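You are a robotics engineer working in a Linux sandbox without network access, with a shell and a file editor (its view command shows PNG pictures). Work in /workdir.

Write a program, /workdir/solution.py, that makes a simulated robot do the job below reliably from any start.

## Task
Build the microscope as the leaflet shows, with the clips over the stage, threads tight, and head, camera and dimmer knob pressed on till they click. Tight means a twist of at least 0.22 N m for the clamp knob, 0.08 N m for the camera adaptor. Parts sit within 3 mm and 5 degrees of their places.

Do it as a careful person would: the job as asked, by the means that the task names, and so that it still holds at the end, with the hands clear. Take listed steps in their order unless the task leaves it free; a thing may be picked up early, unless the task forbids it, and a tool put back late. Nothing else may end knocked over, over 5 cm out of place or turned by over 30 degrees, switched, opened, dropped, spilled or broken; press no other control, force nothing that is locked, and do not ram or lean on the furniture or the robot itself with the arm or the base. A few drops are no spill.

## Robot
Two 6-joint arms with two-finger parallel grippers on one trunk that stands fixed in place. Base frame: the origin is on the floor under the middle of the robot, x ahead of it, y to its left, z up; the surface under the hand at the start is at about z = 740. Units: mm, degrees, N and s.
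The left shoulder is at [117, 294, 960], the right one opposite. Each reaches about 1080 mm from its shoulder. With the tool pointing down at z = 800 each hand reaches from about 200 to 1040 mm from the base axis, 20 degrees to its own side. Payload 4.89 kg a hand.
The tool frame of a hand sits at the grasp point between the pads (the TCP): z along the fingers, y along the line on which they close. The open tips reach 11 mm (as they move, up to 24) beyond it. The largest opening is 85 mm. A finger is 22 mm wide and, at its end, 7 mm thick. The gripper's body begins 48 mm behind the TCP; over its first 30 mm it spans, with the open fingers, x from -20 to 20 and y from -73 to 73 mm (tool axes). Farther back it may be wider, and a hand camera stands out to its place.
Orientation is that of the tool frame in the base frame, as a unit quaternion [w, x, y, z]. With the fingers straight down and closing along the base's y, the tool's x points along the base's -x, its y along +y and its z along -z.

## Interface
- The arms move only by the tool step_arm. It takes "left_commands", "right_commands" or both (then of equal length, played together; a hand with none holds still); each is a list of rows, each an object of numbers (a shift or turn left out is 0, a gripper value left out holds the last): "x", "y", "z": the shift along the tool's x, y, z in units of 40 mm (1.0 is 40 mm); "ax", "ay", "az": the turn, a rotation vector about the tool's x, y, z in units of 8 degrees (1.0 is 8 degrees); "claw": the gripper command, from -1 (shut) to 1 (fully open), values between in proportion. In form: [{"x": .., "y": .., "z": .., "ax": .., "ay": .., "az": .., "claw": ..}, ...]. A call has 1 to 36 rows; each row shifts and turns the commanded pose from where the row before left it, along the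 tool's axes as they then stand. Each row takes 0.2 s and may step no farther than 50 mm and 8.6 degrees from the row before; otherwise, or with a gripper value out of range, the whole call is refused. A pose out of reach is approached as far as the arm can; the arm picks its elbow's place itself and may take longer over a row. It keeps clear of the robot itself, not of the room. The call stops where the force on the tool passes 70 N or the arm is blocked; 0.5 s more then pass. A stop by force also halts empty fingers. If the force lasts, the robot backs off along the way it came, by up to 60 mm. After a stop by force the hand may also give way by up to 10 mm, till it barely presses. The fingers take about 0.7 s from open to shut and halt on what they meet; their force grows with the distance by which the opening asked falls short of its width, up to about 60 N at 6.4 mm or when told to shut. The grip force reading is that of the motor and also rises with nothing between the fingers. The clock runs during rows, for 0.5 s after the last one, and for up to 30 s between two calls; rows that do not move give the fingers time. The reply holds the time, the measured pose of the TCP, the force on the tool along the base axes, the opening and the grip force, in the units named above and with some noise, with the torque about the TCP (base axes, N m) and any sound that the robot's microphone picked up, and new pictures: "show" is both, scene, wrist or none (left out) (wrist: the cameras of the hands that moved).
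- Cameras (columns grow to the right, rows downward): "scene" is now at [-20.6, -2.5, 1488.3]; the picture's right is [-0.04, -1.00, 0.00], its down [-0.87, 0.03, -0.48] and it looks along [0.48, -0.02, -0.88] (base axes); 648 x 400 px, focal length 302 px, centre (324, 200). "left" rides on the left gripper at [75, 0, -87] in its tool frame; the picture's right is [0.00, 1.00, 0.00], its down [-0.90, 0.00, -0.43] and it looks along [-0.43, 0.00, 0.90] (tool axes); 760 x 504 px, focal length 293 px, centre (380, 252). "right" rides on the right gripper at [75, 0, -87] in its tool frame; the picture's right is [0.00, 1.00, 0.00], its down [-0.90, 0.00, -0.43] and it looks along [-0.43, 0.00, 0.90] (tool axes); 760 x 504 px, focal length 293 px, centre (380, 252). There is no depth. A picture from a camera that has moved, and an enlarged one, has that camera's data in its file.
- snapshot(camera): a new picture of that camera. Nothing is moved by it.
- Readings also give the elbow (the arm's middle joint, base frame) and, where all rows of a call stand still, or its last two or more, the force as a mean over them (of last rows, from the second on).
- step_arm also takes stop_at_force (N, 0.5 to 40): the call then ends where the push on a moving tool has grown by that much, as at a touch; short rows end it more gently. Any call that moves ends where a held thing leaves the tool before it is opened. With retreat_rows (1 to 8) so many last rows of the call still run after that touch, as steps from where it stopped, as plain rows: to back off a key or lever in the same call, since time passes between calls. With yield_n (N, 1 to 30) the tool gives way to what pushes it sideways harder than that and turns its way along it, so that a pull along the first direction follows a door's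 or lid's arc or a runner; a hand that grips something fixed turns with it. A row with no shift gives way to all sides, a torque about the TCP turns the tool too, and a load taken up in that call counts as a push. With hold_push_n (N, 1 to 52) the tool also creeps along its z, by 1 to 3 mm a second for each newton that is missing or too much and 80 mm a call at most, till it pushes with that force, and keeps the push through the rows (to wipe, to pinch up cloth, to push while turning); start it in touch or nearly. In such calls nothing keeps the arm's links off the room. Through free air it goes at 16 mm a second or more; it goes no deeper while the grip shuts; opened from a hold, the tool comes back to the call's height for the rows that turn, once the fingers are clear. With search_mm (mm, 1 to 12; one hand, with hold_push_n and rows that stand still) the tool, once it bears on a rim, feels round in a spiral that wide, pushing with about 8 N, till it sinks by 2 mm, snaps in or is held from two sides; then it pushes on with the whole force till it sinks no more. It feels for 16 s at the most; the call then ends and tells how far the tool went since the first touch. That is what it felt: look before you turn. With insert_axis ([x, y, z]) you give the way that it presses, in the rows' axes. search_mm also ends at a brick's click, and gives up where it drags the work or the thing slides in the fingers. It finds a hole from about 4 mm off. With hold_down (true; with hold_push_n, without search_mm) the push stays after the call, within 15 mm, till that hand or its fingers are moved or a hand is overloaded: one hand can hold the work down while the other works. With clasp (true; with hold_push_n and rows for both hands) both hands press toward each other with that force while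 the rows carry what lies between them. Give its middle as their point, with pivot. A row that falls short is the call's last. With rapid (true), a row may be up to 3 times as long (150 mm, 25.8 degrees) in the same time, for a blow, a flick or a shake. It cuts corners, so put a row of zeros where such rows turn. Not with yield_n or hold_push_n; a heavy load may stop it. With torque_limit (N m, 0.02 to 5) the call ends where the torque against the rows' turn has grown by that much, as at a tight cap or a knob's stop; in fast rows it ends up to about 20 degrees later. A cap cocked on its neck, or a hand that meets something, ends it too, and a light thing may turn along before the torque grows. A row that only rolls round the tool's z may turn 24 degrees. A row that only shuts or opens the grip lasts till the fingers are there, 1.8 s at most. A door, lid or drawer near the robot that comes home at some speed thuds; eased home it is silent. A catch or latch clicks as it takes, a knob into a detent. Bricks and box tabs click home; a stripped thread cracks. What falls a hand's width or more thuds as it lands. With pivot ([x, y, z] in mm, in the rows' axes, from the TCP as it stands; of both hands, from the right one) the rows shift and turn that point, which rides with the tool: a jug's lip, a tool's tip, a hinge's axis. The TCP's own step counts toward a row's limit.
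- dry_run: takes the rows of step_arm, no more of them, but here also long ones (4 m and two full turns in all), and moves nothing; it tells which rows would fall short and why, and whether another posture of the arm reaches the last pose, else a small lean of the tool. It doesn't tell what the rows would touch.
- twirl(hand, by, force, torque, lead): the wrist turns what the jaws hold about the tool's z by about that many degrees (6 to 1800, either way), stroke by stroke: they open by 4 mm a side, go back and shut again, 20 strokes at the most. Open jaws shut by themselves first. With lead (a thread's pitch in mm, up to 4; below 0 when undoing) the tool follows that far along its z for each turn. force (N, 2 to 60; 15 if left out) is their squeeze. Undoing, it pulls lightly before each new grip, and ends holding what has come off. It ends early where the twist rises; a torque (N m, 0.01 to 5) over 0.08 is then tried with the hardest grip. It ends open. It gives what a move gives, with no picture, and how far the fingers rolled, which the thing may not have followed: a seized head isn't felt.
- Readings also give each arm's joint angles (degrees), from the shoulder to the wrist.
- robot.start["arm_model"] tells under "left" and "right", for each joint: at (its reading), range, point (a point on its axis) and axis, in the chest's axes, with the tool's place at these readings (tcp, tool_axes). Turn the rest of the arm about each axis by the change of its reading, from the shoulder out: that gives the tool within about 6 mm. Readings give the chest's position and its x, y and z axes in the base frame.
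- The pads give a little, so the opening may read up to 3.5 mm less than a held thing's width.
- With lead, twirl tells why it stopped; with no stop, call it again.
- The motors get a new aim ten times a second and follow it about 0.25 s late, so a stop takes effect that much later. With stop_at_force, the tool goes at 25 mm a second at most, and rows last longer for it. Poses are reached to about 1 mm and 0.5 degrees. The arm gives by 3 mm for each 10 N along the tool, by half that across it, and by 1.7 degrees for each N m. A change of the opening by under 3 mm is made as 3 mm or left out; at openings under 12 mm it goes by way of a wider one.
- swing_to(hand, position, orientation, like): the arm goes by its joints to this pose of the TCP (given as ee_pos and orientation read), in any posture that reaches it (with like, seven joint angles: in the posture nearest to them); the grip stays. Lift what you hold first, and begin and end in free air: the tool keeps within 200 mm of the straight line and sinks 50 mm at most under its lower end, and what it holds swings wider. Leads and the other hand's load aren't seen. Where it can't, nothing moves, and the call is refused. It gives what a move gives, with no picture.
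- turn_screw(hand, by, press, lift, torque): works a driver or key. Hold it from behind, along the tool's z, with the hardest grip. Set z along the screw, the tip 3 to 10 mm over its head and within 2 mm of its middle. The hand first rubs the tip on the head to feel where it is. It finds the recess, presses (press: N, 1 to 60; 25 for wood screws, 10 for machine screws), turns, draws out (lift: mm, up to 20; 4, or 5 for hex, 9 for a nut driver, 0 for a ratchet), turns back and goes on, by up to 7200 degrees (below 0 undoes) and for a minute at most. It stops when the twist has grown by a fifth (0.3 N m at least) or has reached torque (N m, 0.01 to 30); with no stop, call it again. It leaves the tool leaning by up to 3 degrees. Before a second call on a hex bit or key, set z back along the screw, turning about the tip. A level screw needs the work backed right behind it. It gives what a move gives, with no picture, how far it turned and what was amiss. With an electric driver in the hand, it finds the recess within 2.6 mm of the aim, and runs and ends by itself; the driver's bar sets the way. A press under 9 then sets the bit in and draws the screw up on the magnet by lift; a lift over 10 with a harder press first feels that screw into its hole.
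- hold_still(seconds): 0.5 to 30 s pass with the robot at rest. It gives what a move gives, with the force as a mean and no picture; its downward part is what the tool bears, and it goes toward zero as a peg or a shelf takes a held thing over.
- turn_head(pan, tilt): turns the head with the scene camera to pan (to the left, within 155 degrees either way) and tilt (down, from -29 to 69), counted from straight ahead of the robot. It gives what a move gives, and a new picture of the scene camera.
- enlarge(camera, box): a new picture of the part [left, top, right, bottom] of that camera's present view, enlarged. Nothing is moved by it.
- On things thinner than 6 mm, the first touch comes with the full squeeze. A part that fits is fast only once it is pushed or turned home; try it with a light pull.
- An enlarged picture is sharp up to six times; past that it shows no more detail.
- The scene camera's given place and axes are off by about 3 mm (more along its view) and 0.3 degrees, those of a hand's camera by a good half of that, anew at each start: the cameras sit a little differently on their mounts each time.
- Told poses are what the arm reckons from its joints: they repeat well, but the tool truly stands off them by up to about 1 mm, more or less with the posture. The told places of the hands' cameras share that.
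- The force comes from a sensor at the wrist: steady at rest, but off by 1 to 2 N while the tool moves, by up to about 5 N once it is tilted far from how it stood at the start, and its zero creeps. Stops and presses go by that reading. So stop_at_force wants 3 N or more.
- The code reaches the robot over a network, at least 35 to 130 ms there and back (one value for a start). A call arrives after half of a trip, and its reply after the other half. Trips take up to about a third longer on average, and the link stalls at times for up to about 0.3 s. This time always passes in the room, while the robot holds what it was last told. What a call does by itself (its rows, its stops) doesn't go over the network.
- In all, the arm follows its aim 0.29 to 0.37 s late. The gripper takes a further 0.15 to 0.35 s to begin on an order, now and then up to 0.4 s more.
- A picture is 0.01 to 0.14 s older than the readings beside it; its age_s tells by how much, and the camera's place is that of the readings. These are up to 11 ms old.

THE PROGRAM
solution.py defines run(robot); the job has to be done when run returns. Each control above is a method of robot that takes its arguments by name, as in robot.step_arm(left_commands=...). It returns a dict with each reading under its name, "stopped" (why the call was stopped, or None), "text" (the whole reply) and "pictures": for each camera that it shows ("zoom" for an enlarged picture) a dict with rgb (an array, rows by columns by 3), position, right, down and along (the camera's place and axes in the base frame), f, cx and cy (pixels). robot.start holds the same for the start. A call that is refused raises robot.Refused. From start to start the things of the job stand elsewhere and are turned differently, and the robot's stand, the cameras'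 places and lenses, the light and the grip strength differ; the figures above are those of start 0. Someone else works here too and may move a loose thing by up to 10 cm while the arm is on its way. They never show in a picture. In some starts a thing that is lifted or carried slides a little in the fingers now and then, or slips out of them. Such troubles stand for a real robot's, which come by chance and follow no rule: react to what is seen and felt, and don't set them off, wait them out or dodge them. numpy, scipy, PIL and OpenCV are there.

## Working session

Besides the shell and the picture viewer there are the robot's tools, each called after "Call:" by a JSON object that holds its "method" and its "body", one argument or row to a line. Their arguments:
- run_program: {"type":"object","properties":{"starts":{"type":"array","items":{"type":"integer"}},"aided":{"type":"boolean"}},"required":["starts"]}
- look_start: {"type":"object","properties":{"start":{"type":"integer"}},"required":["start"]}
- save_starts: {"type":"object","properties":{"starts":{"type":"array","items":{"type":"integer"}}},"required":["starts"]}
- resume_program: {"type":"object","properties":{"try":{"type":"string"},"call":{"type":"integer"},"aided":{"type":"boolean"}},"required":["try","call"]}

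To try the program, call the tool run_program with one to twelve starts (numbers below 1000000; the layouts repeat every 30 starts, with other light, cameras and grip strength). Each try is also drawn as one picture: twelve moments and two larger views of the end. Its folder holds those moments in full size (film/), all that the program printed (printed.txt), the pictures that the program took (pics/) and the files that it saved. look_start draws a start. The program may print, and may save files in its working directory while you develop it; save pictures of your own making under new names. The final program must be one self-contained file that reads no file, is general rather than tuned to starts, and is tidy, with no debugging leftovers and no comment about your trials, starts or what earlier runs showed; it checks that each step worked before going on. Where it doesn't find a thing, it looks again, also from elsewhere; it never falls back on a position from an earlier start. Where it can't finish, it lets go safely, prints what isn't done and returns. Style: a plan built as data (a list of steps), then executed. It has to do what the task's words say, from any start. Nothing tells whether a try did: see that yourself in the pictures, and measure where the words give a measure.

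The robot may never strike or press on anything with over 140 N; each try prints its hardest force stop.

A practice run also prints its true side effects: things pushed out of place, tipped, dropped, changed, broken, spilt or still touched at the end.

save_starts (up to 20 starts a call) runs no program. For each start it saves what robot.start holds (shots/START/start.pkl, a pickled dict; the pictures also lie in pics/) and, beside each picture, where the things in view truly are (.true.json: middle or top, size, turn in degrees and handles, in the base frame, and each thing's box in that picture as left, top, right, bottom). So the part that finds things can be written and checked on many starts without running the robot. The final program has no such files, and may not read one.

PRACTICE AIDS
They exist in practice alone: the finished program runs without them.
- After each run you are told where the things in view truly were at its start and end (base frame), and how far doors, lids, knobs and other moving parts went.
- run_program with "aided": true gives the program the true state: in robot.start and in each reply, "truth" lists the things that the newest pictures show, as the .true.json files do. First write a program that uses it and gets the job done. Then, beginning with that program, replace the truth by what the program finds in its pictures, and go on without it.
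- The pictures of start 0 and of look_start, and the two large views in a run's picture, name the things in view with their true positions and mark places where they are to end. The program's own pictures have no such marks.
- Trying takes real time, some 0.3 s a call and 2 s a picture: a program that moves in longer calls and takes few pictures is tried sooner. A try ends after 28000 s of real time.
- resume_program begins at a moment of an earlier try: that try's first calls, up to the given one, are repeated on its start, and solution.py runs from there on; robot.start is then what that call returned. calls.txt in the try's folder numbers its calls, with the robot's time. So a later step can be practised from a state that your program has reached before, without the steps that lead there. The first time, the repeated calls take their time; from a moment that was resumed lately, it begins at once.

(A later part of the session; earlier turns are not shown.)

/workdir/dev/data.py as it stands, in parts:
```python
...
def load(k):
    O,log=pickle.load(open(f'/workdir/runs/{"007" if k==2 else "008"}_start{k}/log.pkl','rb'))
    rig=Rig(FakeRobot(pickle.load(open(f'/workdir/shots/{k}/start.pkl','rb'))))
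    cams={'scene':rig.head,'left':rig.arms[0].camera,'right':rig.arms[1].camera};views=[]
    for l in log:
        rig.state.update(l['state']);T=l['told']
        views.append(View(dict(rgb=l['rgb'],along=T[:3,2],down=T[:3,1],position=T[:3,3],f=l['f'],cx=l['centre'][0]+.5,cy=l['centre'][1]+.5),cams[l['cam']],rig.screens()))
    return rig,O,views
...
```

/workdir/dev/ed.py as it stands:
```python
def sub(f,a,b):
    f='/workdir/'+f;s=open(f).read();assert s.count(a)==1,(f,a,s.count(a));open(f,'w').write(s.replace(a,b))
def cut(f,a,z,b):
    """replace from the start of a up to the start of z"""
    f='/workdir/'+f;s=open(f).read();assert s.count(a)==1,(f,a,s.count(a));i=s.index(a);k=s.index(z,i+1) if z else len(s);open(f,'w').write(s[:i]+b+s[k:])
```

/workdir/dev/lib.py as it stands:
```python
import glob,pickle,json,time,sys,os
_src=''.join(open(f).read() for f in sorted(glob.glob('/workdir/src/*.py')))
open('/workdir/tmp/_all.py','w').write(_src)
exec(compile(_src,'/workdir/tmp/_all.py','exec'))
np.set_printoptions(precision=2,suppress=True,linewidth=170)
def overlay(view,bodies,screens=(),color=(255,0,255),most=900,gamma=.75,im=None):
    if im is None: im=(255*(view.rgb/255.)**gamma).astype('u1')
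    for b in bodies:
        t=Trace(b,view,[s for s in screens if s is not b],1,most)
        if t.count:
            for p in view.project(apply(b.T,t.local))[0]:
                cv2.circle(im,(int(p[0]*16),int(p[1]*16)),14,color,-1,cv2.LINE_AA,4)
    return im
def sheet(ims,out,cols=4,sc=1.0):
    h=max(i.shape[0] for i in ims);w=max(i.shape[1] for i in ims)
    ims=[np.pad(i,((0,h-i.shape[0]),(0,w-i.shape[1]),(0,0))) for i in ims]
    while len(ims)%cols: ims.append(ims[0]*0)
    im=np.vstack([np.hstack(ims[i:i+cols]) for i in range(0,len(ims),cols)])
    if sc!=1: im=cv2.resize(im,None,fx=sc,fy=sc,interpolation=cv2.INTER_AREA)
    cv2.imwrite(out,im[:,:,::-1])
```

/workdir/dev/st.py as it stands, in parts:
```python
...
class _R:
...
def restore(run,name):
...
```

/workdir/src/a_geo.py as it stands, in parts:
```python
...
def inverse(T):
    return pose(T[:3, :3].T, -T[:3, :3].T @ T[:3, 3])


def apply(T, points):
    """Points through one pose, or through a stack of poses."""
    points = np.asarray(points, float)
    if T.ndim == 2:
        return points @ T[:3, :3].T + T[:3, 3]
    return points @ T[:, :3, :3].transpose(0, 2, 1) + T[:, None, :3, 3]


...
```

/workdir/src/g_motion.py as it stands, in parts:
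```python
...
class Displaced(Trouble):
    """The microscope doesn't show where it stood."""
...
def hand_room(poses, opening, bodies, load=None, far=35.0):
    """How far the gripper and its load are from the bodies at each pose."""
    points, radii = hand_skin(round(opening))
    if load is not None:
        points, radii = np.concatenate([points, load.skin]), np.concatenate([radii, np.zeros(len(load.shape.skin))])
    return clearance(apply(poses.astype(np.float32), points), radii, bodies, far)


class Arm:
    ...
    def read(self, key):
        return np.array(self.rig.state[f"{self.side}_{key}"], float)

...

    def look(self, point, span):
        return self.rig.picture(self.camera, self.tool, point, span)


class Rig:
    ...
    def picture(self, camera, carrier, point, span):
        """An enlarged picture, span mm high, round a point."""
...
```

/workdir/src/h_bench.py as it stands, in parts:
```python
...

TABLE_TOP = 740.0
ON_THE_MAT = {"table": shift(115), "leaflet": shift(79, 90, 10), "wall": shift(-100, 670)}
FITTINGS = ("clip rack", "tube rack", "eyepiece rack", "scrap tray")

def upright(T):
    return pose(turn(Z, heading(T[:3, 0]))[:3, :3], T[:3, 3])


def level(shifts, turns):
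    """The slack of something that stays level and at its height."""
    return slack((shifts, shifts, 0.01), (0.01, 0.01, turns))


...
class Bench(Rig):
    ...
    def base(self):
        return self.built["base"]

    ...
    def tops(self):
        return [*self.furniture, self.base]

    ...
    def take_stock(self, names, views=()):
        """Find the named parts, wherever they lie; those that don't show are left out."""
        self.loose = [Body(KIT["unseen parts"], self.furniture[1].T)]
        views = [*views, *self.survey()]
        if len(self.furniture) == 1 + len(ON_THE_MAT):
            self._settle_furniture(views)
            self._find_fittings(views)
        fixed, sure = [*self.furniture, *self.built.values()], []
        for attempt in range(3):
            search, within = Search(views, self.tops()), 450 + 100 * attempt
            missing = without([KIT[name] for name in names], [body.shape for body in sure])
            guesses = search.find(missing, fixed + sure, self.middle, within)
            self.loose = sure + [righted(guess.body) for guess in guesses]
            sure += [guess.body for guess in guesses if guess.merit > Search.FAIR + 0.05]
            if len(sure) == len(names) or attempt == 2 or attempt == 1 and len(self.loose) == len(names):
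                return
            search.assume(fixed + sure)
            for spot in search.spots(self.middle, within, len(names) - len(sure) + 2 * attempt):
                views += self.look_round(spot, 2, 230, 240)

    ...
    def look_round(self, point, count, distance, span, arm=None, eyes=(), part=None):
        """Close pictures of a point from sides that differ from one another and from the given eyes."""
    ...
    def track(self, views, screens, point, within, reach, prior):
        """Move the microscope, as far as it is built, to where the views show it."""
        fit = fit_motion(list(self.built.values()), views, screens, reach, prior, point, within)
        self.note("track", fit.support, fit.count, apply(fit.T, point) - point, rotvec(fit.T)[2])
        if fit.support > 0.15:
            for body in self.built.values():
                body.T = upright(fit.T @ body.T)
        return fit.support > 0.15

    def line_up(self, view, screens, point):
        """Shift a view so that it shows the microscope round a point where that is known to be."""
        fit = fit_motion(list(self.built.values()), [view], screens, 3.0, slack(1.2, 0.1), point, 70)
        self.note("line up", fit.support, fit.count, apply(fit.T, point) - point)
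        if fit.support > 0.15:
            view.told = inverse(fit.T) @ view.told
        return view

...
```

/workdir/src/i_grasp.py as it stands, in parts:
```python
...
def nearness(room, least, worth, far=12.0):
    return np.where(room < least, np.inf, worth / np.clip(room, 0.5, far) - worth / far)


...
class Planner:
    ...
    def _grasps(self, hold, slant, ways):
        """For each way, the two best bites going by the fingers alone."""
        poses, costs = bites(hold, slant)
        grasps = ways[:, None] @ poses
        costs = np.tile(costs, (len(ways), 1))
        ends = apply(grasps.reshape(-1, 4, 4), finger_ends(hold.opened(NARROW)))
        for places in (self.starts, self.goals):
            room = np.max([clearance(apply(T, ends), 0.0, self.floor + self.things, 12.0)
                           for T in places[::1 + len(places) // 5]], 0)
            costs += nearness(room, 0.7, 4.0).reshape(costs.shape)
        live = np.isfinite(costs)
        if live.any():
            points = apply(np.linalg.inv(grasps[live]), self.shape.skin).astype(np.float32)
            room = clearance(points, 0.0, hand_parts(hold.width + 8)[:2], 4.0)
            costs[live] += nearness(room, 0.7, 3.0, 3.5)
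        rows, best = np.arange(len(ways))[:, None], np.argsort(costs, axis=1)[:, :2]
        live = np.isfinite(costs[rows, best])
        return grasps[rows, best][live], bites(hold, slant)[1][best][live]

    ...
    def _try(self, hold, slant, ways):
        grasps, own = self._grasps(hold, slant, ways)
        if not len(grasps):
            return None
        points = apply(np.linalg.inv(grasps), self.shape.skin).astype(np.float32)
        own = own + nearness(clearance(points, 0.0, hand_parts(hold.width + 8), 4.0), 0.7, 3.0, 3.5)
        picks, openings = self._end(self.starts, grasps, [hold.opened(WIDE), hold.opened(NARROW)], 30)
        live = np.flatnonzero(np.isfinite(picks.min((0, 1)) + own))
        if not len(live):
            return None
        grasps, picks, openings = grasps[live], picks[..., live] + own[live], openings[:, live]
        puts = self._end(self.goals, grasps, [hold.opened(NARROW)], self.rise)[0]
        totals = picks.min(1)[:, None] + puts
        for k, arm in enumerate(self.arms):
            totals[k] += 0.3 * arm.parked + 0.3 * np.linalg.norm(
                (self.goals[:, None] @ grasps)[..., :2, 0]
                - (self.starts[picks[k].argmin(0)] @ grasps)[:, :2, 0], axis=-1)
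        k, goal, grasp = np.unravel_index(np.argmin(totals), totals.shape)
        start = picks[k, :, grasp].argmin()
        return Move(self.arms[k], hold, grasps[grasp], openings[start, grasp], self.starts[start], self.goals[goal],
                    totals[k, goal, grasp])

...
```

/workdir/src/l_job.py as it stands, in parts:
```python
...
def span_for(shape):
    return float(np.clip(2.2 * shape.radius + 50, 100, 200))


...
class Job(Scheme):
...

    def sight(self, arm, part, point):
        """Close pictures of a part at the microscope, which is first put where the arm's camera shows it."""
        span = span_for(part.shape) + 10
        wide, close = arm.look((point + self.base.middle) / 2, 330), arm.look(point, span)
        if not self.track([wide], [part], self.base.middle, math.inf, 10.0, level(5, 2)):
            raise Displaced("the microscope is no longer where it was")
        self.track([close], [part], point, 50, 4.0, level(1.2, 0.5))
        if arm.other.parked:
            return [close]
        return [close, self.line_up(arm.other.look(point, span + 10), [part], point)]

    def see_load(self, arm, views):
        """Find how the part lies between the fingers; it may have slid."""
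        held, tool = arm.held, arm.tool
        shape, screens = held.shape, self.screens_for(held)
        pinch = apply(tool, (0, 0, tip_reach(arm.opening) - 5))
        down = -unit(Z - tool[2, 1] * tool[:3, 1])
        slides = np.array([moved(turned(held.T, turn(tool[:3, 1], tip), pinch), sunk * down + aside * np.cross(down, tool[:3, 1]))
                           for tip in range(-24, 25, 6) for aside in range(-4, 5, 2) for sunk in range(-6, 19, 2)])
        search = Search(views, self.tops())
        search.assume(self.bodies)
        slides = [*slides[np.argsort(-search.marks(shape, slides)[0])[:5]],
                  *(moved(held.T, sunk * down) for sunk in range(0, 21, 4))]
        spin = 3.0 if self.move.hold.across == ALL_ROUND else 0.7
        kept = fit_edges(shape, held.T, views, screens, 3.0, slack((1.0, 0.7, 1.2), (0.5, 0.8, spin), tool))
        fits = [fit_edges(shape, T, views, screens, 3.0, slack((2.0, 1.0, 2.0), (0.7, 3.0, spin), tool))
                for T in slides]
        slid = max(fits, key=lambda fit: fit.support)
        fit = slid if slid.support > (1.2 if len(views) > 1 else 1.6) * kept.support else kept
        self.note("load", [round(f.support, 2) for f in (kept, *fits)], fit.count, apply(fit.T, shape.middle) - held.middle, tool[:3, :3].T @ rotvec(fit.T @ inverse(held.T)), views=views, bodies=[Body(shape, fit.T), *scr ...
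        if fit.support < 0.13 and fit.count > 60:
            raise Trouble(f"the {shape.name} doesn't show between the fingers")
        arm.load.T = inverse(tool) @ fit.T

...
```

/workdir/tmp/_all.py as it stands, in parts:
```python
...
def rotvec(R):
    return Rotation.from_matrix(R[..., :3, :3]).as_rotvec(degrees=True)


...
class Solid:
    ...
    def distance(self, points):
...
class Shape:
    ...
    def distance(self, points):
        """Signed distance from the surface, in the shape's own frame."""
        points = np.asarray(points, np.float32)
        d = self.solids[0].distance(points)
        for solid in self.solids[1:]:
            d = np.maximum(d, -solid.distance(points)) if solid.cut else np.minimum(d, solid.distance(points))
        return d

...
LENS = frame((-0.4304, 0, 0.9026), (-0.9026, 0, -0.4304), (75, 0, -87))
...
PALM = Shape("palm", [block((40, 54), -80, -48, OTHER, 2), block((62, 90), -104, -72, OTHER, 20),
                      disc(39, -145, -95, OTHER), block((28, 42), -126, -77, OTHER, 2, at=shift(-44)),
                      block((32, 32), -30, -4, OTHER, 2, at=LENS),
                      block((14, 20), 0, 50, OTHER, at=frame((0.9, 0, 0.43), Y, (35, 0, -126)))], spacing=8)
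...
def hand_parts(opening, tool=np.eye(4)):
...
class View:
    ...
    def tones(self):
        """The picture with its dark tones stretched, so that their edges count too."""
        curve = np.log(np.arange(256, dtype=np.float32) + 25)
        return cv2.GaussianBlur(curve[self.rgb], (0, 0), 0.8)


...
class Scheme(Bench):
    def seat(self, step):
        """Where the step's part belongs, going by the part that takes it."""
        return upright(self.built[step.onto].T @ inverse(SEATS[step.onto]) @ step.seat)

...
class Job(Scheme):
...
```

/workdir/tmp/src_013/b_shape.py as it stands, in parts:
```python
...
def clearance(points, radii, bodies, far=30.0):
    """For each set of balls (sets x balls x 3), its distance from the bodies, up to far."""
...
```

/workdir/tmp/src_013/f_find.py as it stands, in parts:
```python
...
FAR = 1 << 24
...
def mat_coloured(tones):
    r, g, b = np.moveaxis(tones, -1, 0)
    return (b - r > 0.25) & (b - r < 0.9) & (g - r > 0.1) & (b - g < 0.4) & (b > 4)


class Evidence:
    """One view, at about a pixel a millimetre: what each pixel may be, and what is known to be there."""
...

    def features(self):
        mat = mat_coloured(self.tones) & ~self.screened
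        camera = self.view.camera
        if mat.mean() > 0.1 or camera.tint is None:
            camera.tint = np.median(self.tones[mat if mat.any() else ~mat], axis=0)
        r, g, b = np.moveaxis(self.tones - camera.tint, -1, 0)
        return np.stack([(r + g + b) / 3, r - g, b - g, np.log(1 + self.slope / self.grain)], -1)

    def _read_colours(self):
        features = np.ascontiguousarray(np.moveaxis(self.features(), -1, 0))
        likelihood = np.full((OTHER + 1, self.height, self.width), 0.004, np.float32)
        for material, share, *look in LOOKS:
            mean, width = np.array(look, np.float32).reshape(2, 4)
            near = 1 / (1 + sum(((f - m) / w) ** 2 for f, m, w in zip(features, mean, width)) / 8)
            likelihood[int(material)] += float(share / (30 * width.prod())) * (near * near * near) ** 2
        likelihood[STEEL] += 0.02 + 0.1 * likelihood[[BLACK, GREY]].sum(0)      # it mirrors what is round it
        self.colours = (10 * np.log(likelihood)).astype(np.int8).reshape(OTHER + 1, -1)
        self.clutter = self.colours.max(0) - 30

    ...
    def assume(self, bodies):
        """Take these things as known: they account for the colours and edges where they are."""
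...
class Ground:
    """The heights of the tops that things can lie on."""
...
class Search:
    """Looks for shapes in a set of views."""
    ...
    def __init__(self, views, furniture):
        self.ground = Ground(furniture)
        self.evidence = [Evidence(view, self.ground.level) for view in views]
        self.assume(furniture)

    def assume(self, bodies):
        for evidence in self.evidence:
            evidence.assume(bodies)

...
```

View /workdir/tmp/a.png

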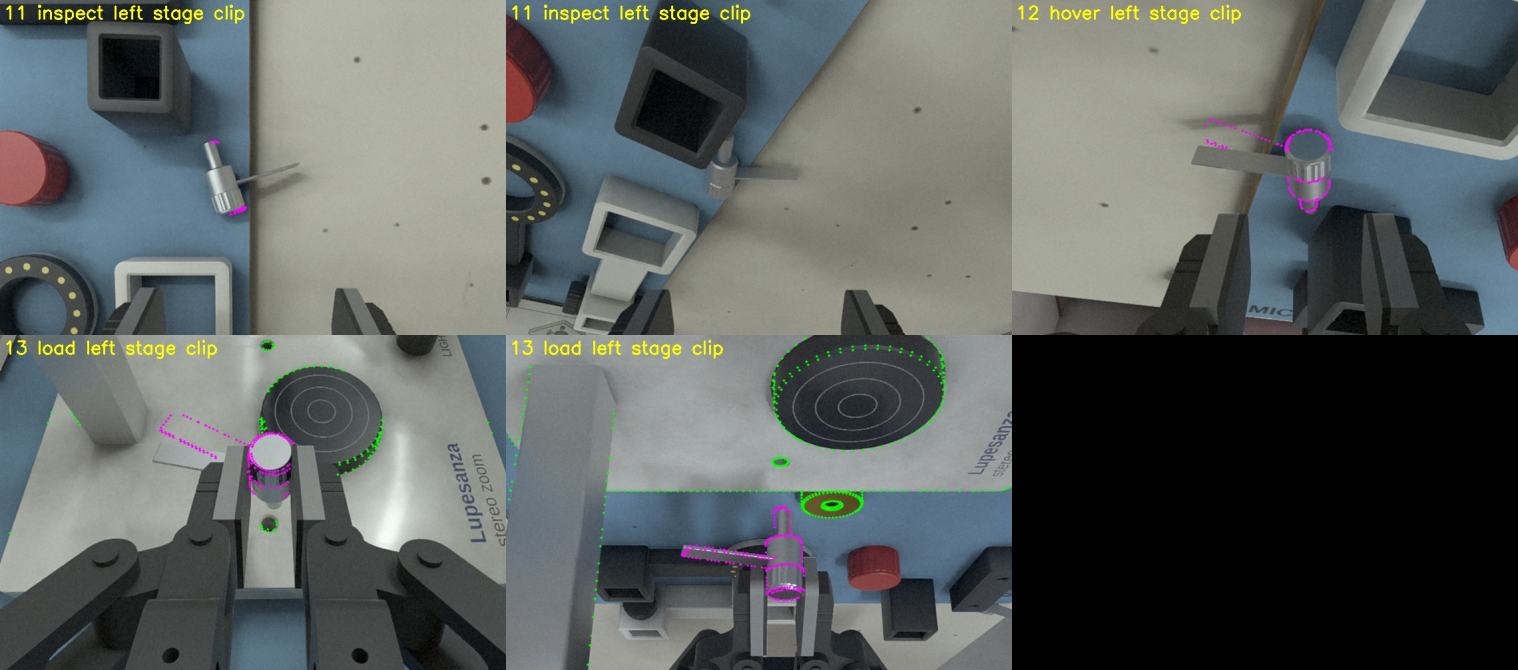

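```bash
cd /workdir && sed -n 160,321p src/b_shape.py; grep -n "\.tones\|\.slope\|\.grain\|screened" src/*.py dev/looks.py | cut -c1-140
```

```text
        self.hulls = [(solid, edges[0][ConvexHull(edges[0], qhull_options="QJ").vertices])
                      for solid, (_, edges) in zip(self.solids, meshes) if not solid.cut]
        faces, edges = ([np.concatenate(column) for column in zip(*rows)] for rows in zip(*meshes))
        keep = self._exposed(faces[0], faces[1]) & (faces[2] > 1e-3)
        self.points, self.normals, self.areas, self.materials = (a[keep] for a in faces)
        keep = self._exposed(edges[0], unit(edges[2] + edges[3])) & (np.abs(edges[1]).sum(1) > 0.05)
        self.edges, self.ways, self.before, self.after, self.creases = (a[keep] for a in edges)
        self.low, self.high = self.edges.min(0), self.edges.max(0)
        self.middle = (self.low + self.high) / 2
        self.radius = float(np.linalg.norm(self.edges - self.middle, axis=1).max())
        self.corners = self.edges[ConvexHull(self.edges).vertices]
        skin = np.concatenate([self.edges[self.creases], self.edges, self.points])
        self.skin = skin[thin_out(skin, max(4.0, 1.3 * spacing))]
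        feet = np.concatenate([self.corners, self.edges[self.creases]])
        self.feet = feet[thin_out(feet, 2 + self.radius / 6)].astype(np.float32)

    def _exposed(self, points, normals):
        depth = 0.1 + 2 * max(solid.step for solid in self.solids)
        return (np.abs(self.distance(points)) < depth) & (self.distance(points + 3 * depth * normals) > 0)

    def distance(self, points):
        """Signed distance from the surface, in the shape's own frame."""
        points = np.asarray(points, np.float32)
        d = self.solids[0].distance(points)
        for solid in self.solids[1:]:
            d = np.maximum(d, -solid.distance(points)) if solid.cut else np.minimum(d, solid.distance(points))
        return d

    @cached_property
    def balance(self):
        """Its centre of mass."""
        points = np.random.default_rng(0).uniform(self.low, self.high, (30000, 3))
        return points[self.distance(points) < 0].mean(0) * ((1, 0, 1) if self.symmetry == 360 else (0, 0, 1))

    @cached_property
    def rests(self):
        """Turns in which the shape comes to lie when it is dropped on a level surface."""
        rng, corners = np.random.default_rng(0), (self.corners - self.balance).astype(np.float32)
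        downs = unit(rng.normal(size=(100, 3)))
        for wobble in np.geomspace(0.25, 0.004, 30):
            tries = unit(downs[:, None] + wobble * rng.normal(size=(100, 8, 3)) * (np.arange(8) > 0)[:, None])
            downs = tries[np.arange(100), (tries.astype(np.float32) @ corners.T).max(2).argmin(1)]
        return np.array([align(down, -Z) for down in downs])

    @property
    def stands(self):
        """Whether it can be stood upright on a level surface."""
        sole = self.corners[self.corners[:, 2] < self.low[2] + 0.3, :2] - self.balance[:2]
        return bool(ConvexHull(sole).equations[:, 2].max() < -4)

    def rests_near(self, T):
        """The few different rests that are the least tilted from T, each turned as T is."""
        rests = np.concatenate([np.eye(4)[None][:self.stands], self.rests])
        ups = rests[:, 2, :3]
        if self.symmetry == 0:
            ups = np.outer(np.hypot(ups[:, 0], ups[:, 1]), bearing(heading(T[2, :3]))) + ups * Z
        chosen = []
        for up in ups[np.argsort(-ups @ T[2, :3])]:
            if ((ups @ up > 0.995).sum() >= 5 or up[2] == 1) and all(angle(up, other) > 40 for other in chosen):
                chosen.append(up)
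        return [align(T[:3, :3] @ up, Z) @ pose(T[:3, :3]) for up in chosen[:3]]

    def copies(self, T, step=15):
        """The poses that can't be told from T."""
        return np.array([T @ turn(Z, spin) for spin in range(0, 360, self.symmetry or step)])

    def apart(self, A, B):
        """Distance and angle between two of its poses."""
        distance = float(np.linalg.norm(apply(A, self.middle) - apply(B, self.middle)))
        if self.symmetry == 0:
            return distance, angle(A[:3, 2], B[:3, 2])
        return distance, min(gap(A, copy)[1] for copy in self.copies(B))

    def hides(self, points, eye):
        """Which points the shape hides from the eye; both are given in its own frame."""
        toward = unit(eye - points)
        along = np.einsum("ij,ij->i", self.middle - points, toward)
        half = self.radius ** 2 - ((self.middle - points) ** 2).sum(1) + along ** 2
        half = np.sqrt(np.maximum(half, 0))
        at = np.maximum(along - half, 0.2)
        end = np.minimum(along + half, np.linalg.norm(eye - points, axis=1))
        hidden = np.zeros(len(points), bool)
        live = np.flatnonzero(at < end)
        while len(live):
            steps = at[live, None] + np.arange(6) * (0.25 + 0.06 * np.minimum(at[live, None], 20))
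            d = self.distance(points[live, None] + steps[..., None] * toward[live, None])
            hidden[live] = d.min(1) < -0.02
            at[live] = steps[:, -1] + np.maximum(d[:, -1], 0.4)
            live = live[~hidden[live] & (at[live] < end[live])]
        return hidden

    def outline(self, eye, most, rng, wanted=True):
        """Indices of up to most of the wanted edge samples that show from the eye, evenly spread."""
        toward = unit(eye - self.edges)
        facing = (self.before * toward).sum(1) * (self.after * toward).sum(1)
        length = np.linalg.norm(np.cross(self.ways, toward), axis=1) * (self.creases | (facing < 0)) * wanted
        if not length.any():
            return np.zeros(0, int)
        chosen = np.unique(spread(length, 4 * most, rng))
        lifted = self.edges[chosen] + 0.15 * unit(self.before[chosen] + self.after[chosen])
        chosen = chosen[~self.hides(lifted, eye)]
        return chosen[spread(np.ones(len(chosen)), most, rng)] if len(chosen) > most else chosen


def spread(weights, count, rng):
    """count indices, each as often as its weight asks."""
    total = np.cumsum(weights)
    return np.searchsorted(total, (np.arange(count) + rng.uniform(0.1, 0.9, count)) * total[-1] / count)


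@dataclass(eq=False)
class Body:
    """A shape at a pose."""
    shape: Shape
    T: np.ndarray

    @property
    def middle(self):
        return apply(self.T, self.shape.middle)

    @property
    def skin(self):
        return apply(self.T, self.shape.skin)

    @property
    def bounds(self):
        corners = apply(self.T, self.shape.corners)
        return corners.min(0), corners.max(0)

    def distance(self, points):
        return self.shape.distance(apply(inverse(self.T), points))

    def hides(self, points, eye):
        back = inverse(self.T)
        return self.shape.hides(apply(back, points), apply(back, eye))

    def near(self, other, margin=0.0):
        return np.linalg.norm(self.middle - other.middle) < self.shape.radius + other.shape.radius + margin

    def overlaps(self, other):
        """Whether the two take the same room."""
        if max(self.shape.spacing, other.shape.spacing) > 3 or not self.near(other):
            return False
        small, large = sorted((self, other), key=lambda body: body.shape.radius)
        return (large.distance(small.skin) < 0.5).mean() > 0.35


def clearance(points, radii, bodies, far=30.0):
    """For each set of balls (sets x balls x 3), its distance from the bodies, up to far."""
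    least = np.full(len(points), far)
    radii = np.broadcast_to(radii, points.shape[1])
    reach = far + radii.max()
    low, high = points.min(1) - reach, points.max(1) + reach
    for body in bodies:
        lowest, highest = body.bounds
        sets = np.flatnonzero(((low < highest) & (high > lowest)).all(1))
        if len(sets):
            off = np.abs(points[sets] - (lowest + highest) / 2) - (highest - lowest) / 2
            i, j = np.nonzero(np.maximum(np.maximum(off[..., 0], off[..., 1]), off[..., 2]) - radii
                              < least[sets, None])
            np.minimum.at(least, sets[i], body.distance(points[sets[i], j]) - radii[j])
    return least
src/e_view.py:82:        self._find(view.tones, pixels, along, int(np.clip(reach / self.scale.mean(), 3, 60)))
src/f_find.py:73:        self.screened = self.known < FAR
src/f_find.py:74:        self.tones = cv2.GaussianBlur(np.log(rgb.astype(np.float32) + 12), (0, 0), 0.6)
src/f_find.py:79:        dx, dy = (cv2.Sobel(self.tones, cv2.CV_32F, *order, scale=1 / 8) for order in ((1, 0), (0, 1)))
src/f_find.py:81:        self.slope = np.sqrt(xx + yy)
src/f_find.py:82:        self.grain = 0.012 + 1.5 * float(np.percentile(self.slope, 30))
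src/f_find.py:83:        ridge = np.clip(5 * self.slope / (cv2.dilate(self.slope, np.ones((3, 3))) + 1e-6) - 3.2, 0, 1)
src/f_find.py:88:            strength = cv2.GaussianBlur(ridge * across / (across + 0.5 * self.grain ** 2), (0, 0), 1.1)
src/f_find.py:92:        mat = mat_coloured(self.tones) & ~self.screened
src/f_find.py:95:            camera.tint = np.median(self.tones[mat if mat.any() else ~mat], axis=0)
src/f_find.py:96:        r, g, b = np.moveaxis(self.tones - camera.tint, -1, 0)
src/f_find.py:97:        return np.stack([(r + g + b) / 3, r - g, b - g, np.log(1 + self.slope / self.grain)], -1)
src/h_bench.py:64:        blue = cv2.morphologyEx((mat_coloured(evidence.tones) & ~evidence.screened).astype(np.uint8),
```

```bash
cd /workdir && cat > tmp/e1.py <<'E'
exec(open('/workdir/dev/ed.py').read())
cut('src/f_find.py','        self.screened = self.known < FAR','        ridge = np.clip(','''        tones = cv2.GaussianBlur(np.log(rgb.astype(np.float32) + 12), (0, 0), 0.6)
        self.mat = mat_coloured(tones) & (self.known >= FAR)
        self._read_colours(tones, self._read_edges(tones))

    def _read_edges(self, tones):
        """Score each pixel for edges in each direction, and give how rough the picture is there."""
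        dx, dy = (cv2.Sobel(tones, cv2.CV_32F, *order, scale=1 / 8) for order in ((1, 0), (0, 1)))
        xx, xy, yy = (cv2.GaussianBlur((a * b).mean(2), (0, 0), 0.6) for a, b in ((dx, dx), (dx, dy), (dy, dy)))
        slope = np.sqrt(xx + yy)
        grain = 0.012 + 1.5 * float(np.percentile(slope, 30))
''')
sub('src/f_find.py','5 * self.slope / (cv2.dilate(self.slope,','5 * slope / (cv2.dilate(slope,')
sub('src/f_find.py','0.5 * self.grain ** 2','0.5 * grain ** 2')
cut('src/f_find.py','\n    def features(self):','        likelihood = np.full(','''        return np.log(1 + slope / grain)

    def _read_colours(self, tones, roughness):
        camera = self.view.camera
        if self.mat.mean() > 0.1 or camera.tint is None:
            camera.tint = np.median(tones[self.mat if self.mat.any() else ~self.mat], axis=0)
        r, g, b = np.moveaxis(tones - camera.tint, -1, 0)
        features = (r + g + b) / 3, r - g, b - g, roughness
''')
sub('src/h_bench.py','''        blue = cv2.morphologyEx((mat_coloured(evidence.tones) & ~evidence.screened).astype(np.uint8),
                                cv2.MORPH_OPEN, np.ones((2, 2)))''','''        blue = cv2.morphologyEx(evidence.mat.astype(np.uint8), cv2.MORPH_OPEN, np.ones((2, 2)))''')
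sub('src/f_find.py','''        self.ground = Ground(furniture)
        self.evidence = [Evidence(view, self.ground.level) for view in views]
        self.assume(furniture)
''','''        self.ground, self.evidence = Ground(furniture), []
        self.add(views)
        self.assume(furniture)

    def add(self, views):
        self.evidence += [Evidence(view, self.ground.level) for view in views]
''')
sub('src/h_bench.py','''        fixed, sure = [*self.furniture, *self.built.values()], []
        for attempt in range(3):
            search, within = Search(views, self.tops()), 450 + 100 * attempt
''','''        search, fixed, sure = Search(views, self.tops()), [*self.furniture, *self.built.values()], []
        for attempt, within in enumerate((450, 550, 650)):
''')
sub('src/h_bench.py','views += self.look_round(spot, 2, 230, 240)','search.add(self.look_round(spot, 2, 230, 240))')
open('/workdir/src/b_shape.py','a').write('''

def clearance_at(poses, points, radii, bodies, far):
    """The clearance of one set of balls at each of many poses."""
    batches = np.array_split(poses.astype(np.float32), 1 + len(poses) * len(points) // 150_000)
    return np.concatenate([clearance(apply(batch, points), radii, bodies, far) for batch in batches if len(batch)])
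''')
sub('src/g_motion.py','return clearance(apply(poses.astype(np.float32), points), radii, bodies, far)','return clearance_at(poses, points, radii, bodies, far)')
sub('src/i_grasp.py','''            points = apply(np.linalg.inv(grasps[live]), self.shape.skin).astype(np.float32)
            room = clearance(points, 0.0, hand_parts(hold.width + 8)[:2], 4.0)
''','''            room = clearance_at(np.linalg.inv(grasps[live]), self.shape.skin, 0.0, hand_parts(hold.width + 8)[:2], 4.0)
''')
sub('src/i_grasp.py','''        points = apply(np.linalg.inv(grasps), self.shape.skin).astype(np.float32)
        own = own + nearness(clearance(points, 0.0, hand_parts(hold.width + 8), 4.0), 0.7, 3.0, 3.5)
''','''        room = clearance_at(np.linalg.inv(grasps), self.shape.skin, 0.0, hand_parts(hold.width + 8), 4.0)
        own = own + nearness(room, 0.7, 3.0, 3.5)
''')
# sight
cut('src/l_job.py','    def sight(self','    def see_load','''    def sight(self, arm, part, point):
        """Close pictures of a part at the microscope, which is first put where the arm's camera shows it."""
        views, span = [], span_for(part.shape) + 10
        for looker in [looker for looker in (arm, arm.other) if not looker.parked and looker.faces(point)]:
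            close = looker.look(point, span + 10 * len(views))
            if views:
                views.append(self.line_up(close, [part], point))
                continue
            wide = looker.look((point + self.base.middle) / 2, 330)
            fit = self.track([wide], [part], self.base.middle, math.inf, 10.0, level(5, 2))
            if fit.support < FAINT and fit.count > 30:
                raise Displaced("the microscope is no longer where it was")
            self.track([close], [part], point, 50, 4.0, level(1.2, 0.5))
            views.append(close)
        return views

''')
cut('src/h_bench.py','        if fit.support > 0.15:\n            for body','    def line_up','''        if fit.support > FAINT:
            for body in self.built.values():
                body.T = upright(fit.T @ body.T)
        return fit

''')
sub('src/h_bench.py','if fit.support > 0.15:\n            view.told','if fit.support > FAINT:\n            view.told')
sub('src/h_bench.py','TABLE_TOP = 740.0\n','TABLE_TOP = 740.0\nFAINT = 0.15        # a fit with less support than this is chance\n')
sub('src/g_motion.py','''    def look(self, point, span):
''','''    def faces(self, point):
        """Whether the point lies in its camera's picture."""
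        seen = apply(inverse(self.tool @ self.camera.seat), point)
        return bool((self.camera.f * np.abs(seen[:2]) < seen[2] * self.camera.size / 2).all())

    def look(self, point, span):
''')
E
python tmp/e1.py; grep -n "^def apply" -A8 src/a_geo.py; OMP_NUM_THREADS=1 python dev/mem.py | tr '\n' ';'
```

```text
56:def apply(T, points):
57-    """Points through one pose, or through a stack of poses."""
58-    points = np.asarray(points, float)
59-    if T.ndim == 2:
60-        return points @ T[:3, :3].T + T[:3, 3]
61-    return points @ T[:, :3, :3].transpose(0, 2, 1) + T[:, None, :3, 3]
62-
63-
64-def rotvec(R):
start [10, 10] 0.0;imports [78, 78] 0.4;module [161, 161] 1.4;job [179, 179] 1.6;14 dict_keys(['position', 'right', 'down', 'along', 'f', 'cx', 'cy', 'age_s']);views [191, 191] 1.8;search [333, 367] 3.7;find [411, 411] 36.6;20;dimmer knob [411, 411] 37.0;stage plate [412, 412] 39.7;left stage clip [412, 412] 46.4;right stage clip [412, 412] 51.6;long spacer [412, 412] 53.1;ring light [412, 412] 54.0;short spacer [412, 412] 55.2;there is no room to take the focus arm;focus arm [412, 412] 55.3;column washer [426, 428] 86.2;clamp knob [426, 428] 86.5;zoom body [426, 428] 86.8;head [426, 428] 87.0;camera adaptor [426, 428] 88.8;camera [426, 428] 89.3;left eye tube [426, 428] 89.7;right eye tube [426, 428] 91.3;left eyepiece [426, 428] 91.8;right eyepiece [426, 428] 93.5;left eye cup [426, 428] 93.9;right eye cup [426, 428] 94.3;
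```

```bash
cd /workdir && cat > dev/t.py <<'E'
exec(open('/workdir/dev/st.py').read())
for run in ['014_start6','014_start4','013_start0','013_start3','013_start13','013_start19']:
    job=restore(run,'s00')
    for a in job.arms:
        c=a.camera;D=inverse(LENS)@c.seat;E=D@c.mount
        print(run,a.side,'seat',D[:3,3].round(1),rotvec(D).round(1),'mount',c.mount[:3,3].round(1),rotvec(c.mount).round(2),'palm',PALM.distance((c.seat@c.mount)[:3,3][None]).round(1),round(c.f))
import pickle
for k in range(20):
    j=Job(_R(pickle.load(open(f'shots/{k}/start.pkl','rb'))));print(k,[(inverse(LENS)@a.camera.seat)[:3,3].round(1) for a in j.arms],end='; ')
E
OMP_NUM_THREADS=1 python dev/t.py
```

```text
014_start6 left seat [ 0.4 -1.  -0.4] [ 0.1 -0.  -0. ] mount [ 1.3  1.2 -3.5] [ 0.02 -0.1  -0.04] palm [0.1] 293
014_start6 right seat [ 1.8 -0.6  0.1] [ 0.  0. -0.] mount [-0.4  0.5  1.5] [ 0.16 -0.05  0.05] palm [5.6] 293
014_start4 left seat [ 0.7 -0.  -0.2] [-0.  -0.  -0.1] mount [-0.5  2.7  0.8] [ 0.08  0.   -0.05] palm [4.6] 293
014_start4 right seat [0.2 1.5 0.5] [ 0.   0.  -0.1] mount [ 0.4 -1.6 -2.6] [ 0.18  0.07 -0.01] palm [1.9] 293
013_start0 left seat [-0.2 -0.6 -0.3] [-0. -0.  0.] mount [1.8 0.9 1.1] [ 0.08 -0.05  0.04] palm [4.8] 293
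013_start0 right seat [ 0.8 -0.8 -0.8] [0.1 0.  0. ] mount [-1.1 -0.3  3.1] [-0.04  0.01 -0.12] palm [6.2] 293
013_start3 left seat [ 0.4 -0.  -0.2] [-0.1  0.  -0.1] mount [ 0.1  0.1 -2. ] [0.13 0.   0.02] palm [1.7] 293
013_start3 right seat [0.8 1.1 0.4] [-0.1  0.1 -0. ] mount [0.1 0.5 4.6] [ 0.18 -0.05 -0.02] palm [9.] 293
013_start13 left seat [-0.8 -0.1  0.2] [-0.   0.  -0.1] mount [ 0.2 -0.6  0.7] [ 0.22  0.08 -0.01] palm [4.9] 293
013_start13 right seat [-1.1 -1.4 -0.6] [-0.   0.1 -0.1] mount [-1.   0.9  1.3] [ 0.03  0.03 -0.25] palm [4.7] 293
013_start19 left seat [ 0.2 -0.9 -0.7] [ 0.1  0.  -0. ] mount [-0.  1. -1.] [ 0.2  -0.06 -0.01] palm [2.3] 293
013_start19 right seat [1.8 0.1 0.3] [0.1 0.1 0. ] mount [0.7 1.1 0.8] [ 0.08 -0.03  0.08] palm [5.] 293
0 [array([-0.2, -0.6, -0.3]), array([ 0.8, -0.8, -0.8])]; 1 [array([-0.2,  0.4,  0.5]), array([-1.4, -0.5, -0.2])]; 2 [array([ 0.9, -0.4,  0.1]), array([0.5, 0.8, 0.3])]; 3 [array([ 0.4, -0. , -0.2]), array([0.8, 1.1, 0.4])]; 4 [array([ 0.7, -0. , -0.2]), array([0.2, 1.5, 0.5])]; 5 [array([-0.3,  0.1, -0. ]), array([-0.2, -1. , -0.3])]; 6 [array([ 0.4, -1. , -0.4]), array([ 1.8, -0.6,  0.1])]; 7 [array([-0.5, -0.5, -0.2]), array([ 0.5, -1.4, -0.5])]; 8 [array([-0. ,  0.7,  0.6]), array([-1.8,  0.9,  0.4])]; 9 [array([-0.5, -0.5, -0.3]), array([ 0.4, -1.1, -0.4])]; 10 [array([ 0.8, -0. ,  0.1]), array([0.9, 1.3, 0.6])]; 11 [array([-0.4,  0.5,  0.6]), array([-1.9, -0.6, -0.3])]; 12 [array([-0.5,  0.5,  0.5]), array([-1.8, -0.8, -0. ])]; 13 [array([-0.8, -0.1,  0.2]), array([-1.1, -1.4, -0.6])]; 14 [array([-0.9, -0.4,  0.1]), array([ 0.1, -1.2, -1. ])]; 15 [array([ 1. , -0.4, -0.2]), array([1.2, 0.9, 0.5])]; 16 [array([ 0.6,  0.4, -0.1]), array([0.1, 1.6, 0.6])]; 17 [array([0.6, 0.6, 0.4]), array([-0.6,  1.8,  0.5])];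 18 [array([ 0.6, -0.1, -0.2]), array([0.8, 1. , 0.5])]; 19 [array([ 0.2, -0.9, -0.7]), array([1.8, 0.1, 0.3])]; 
```

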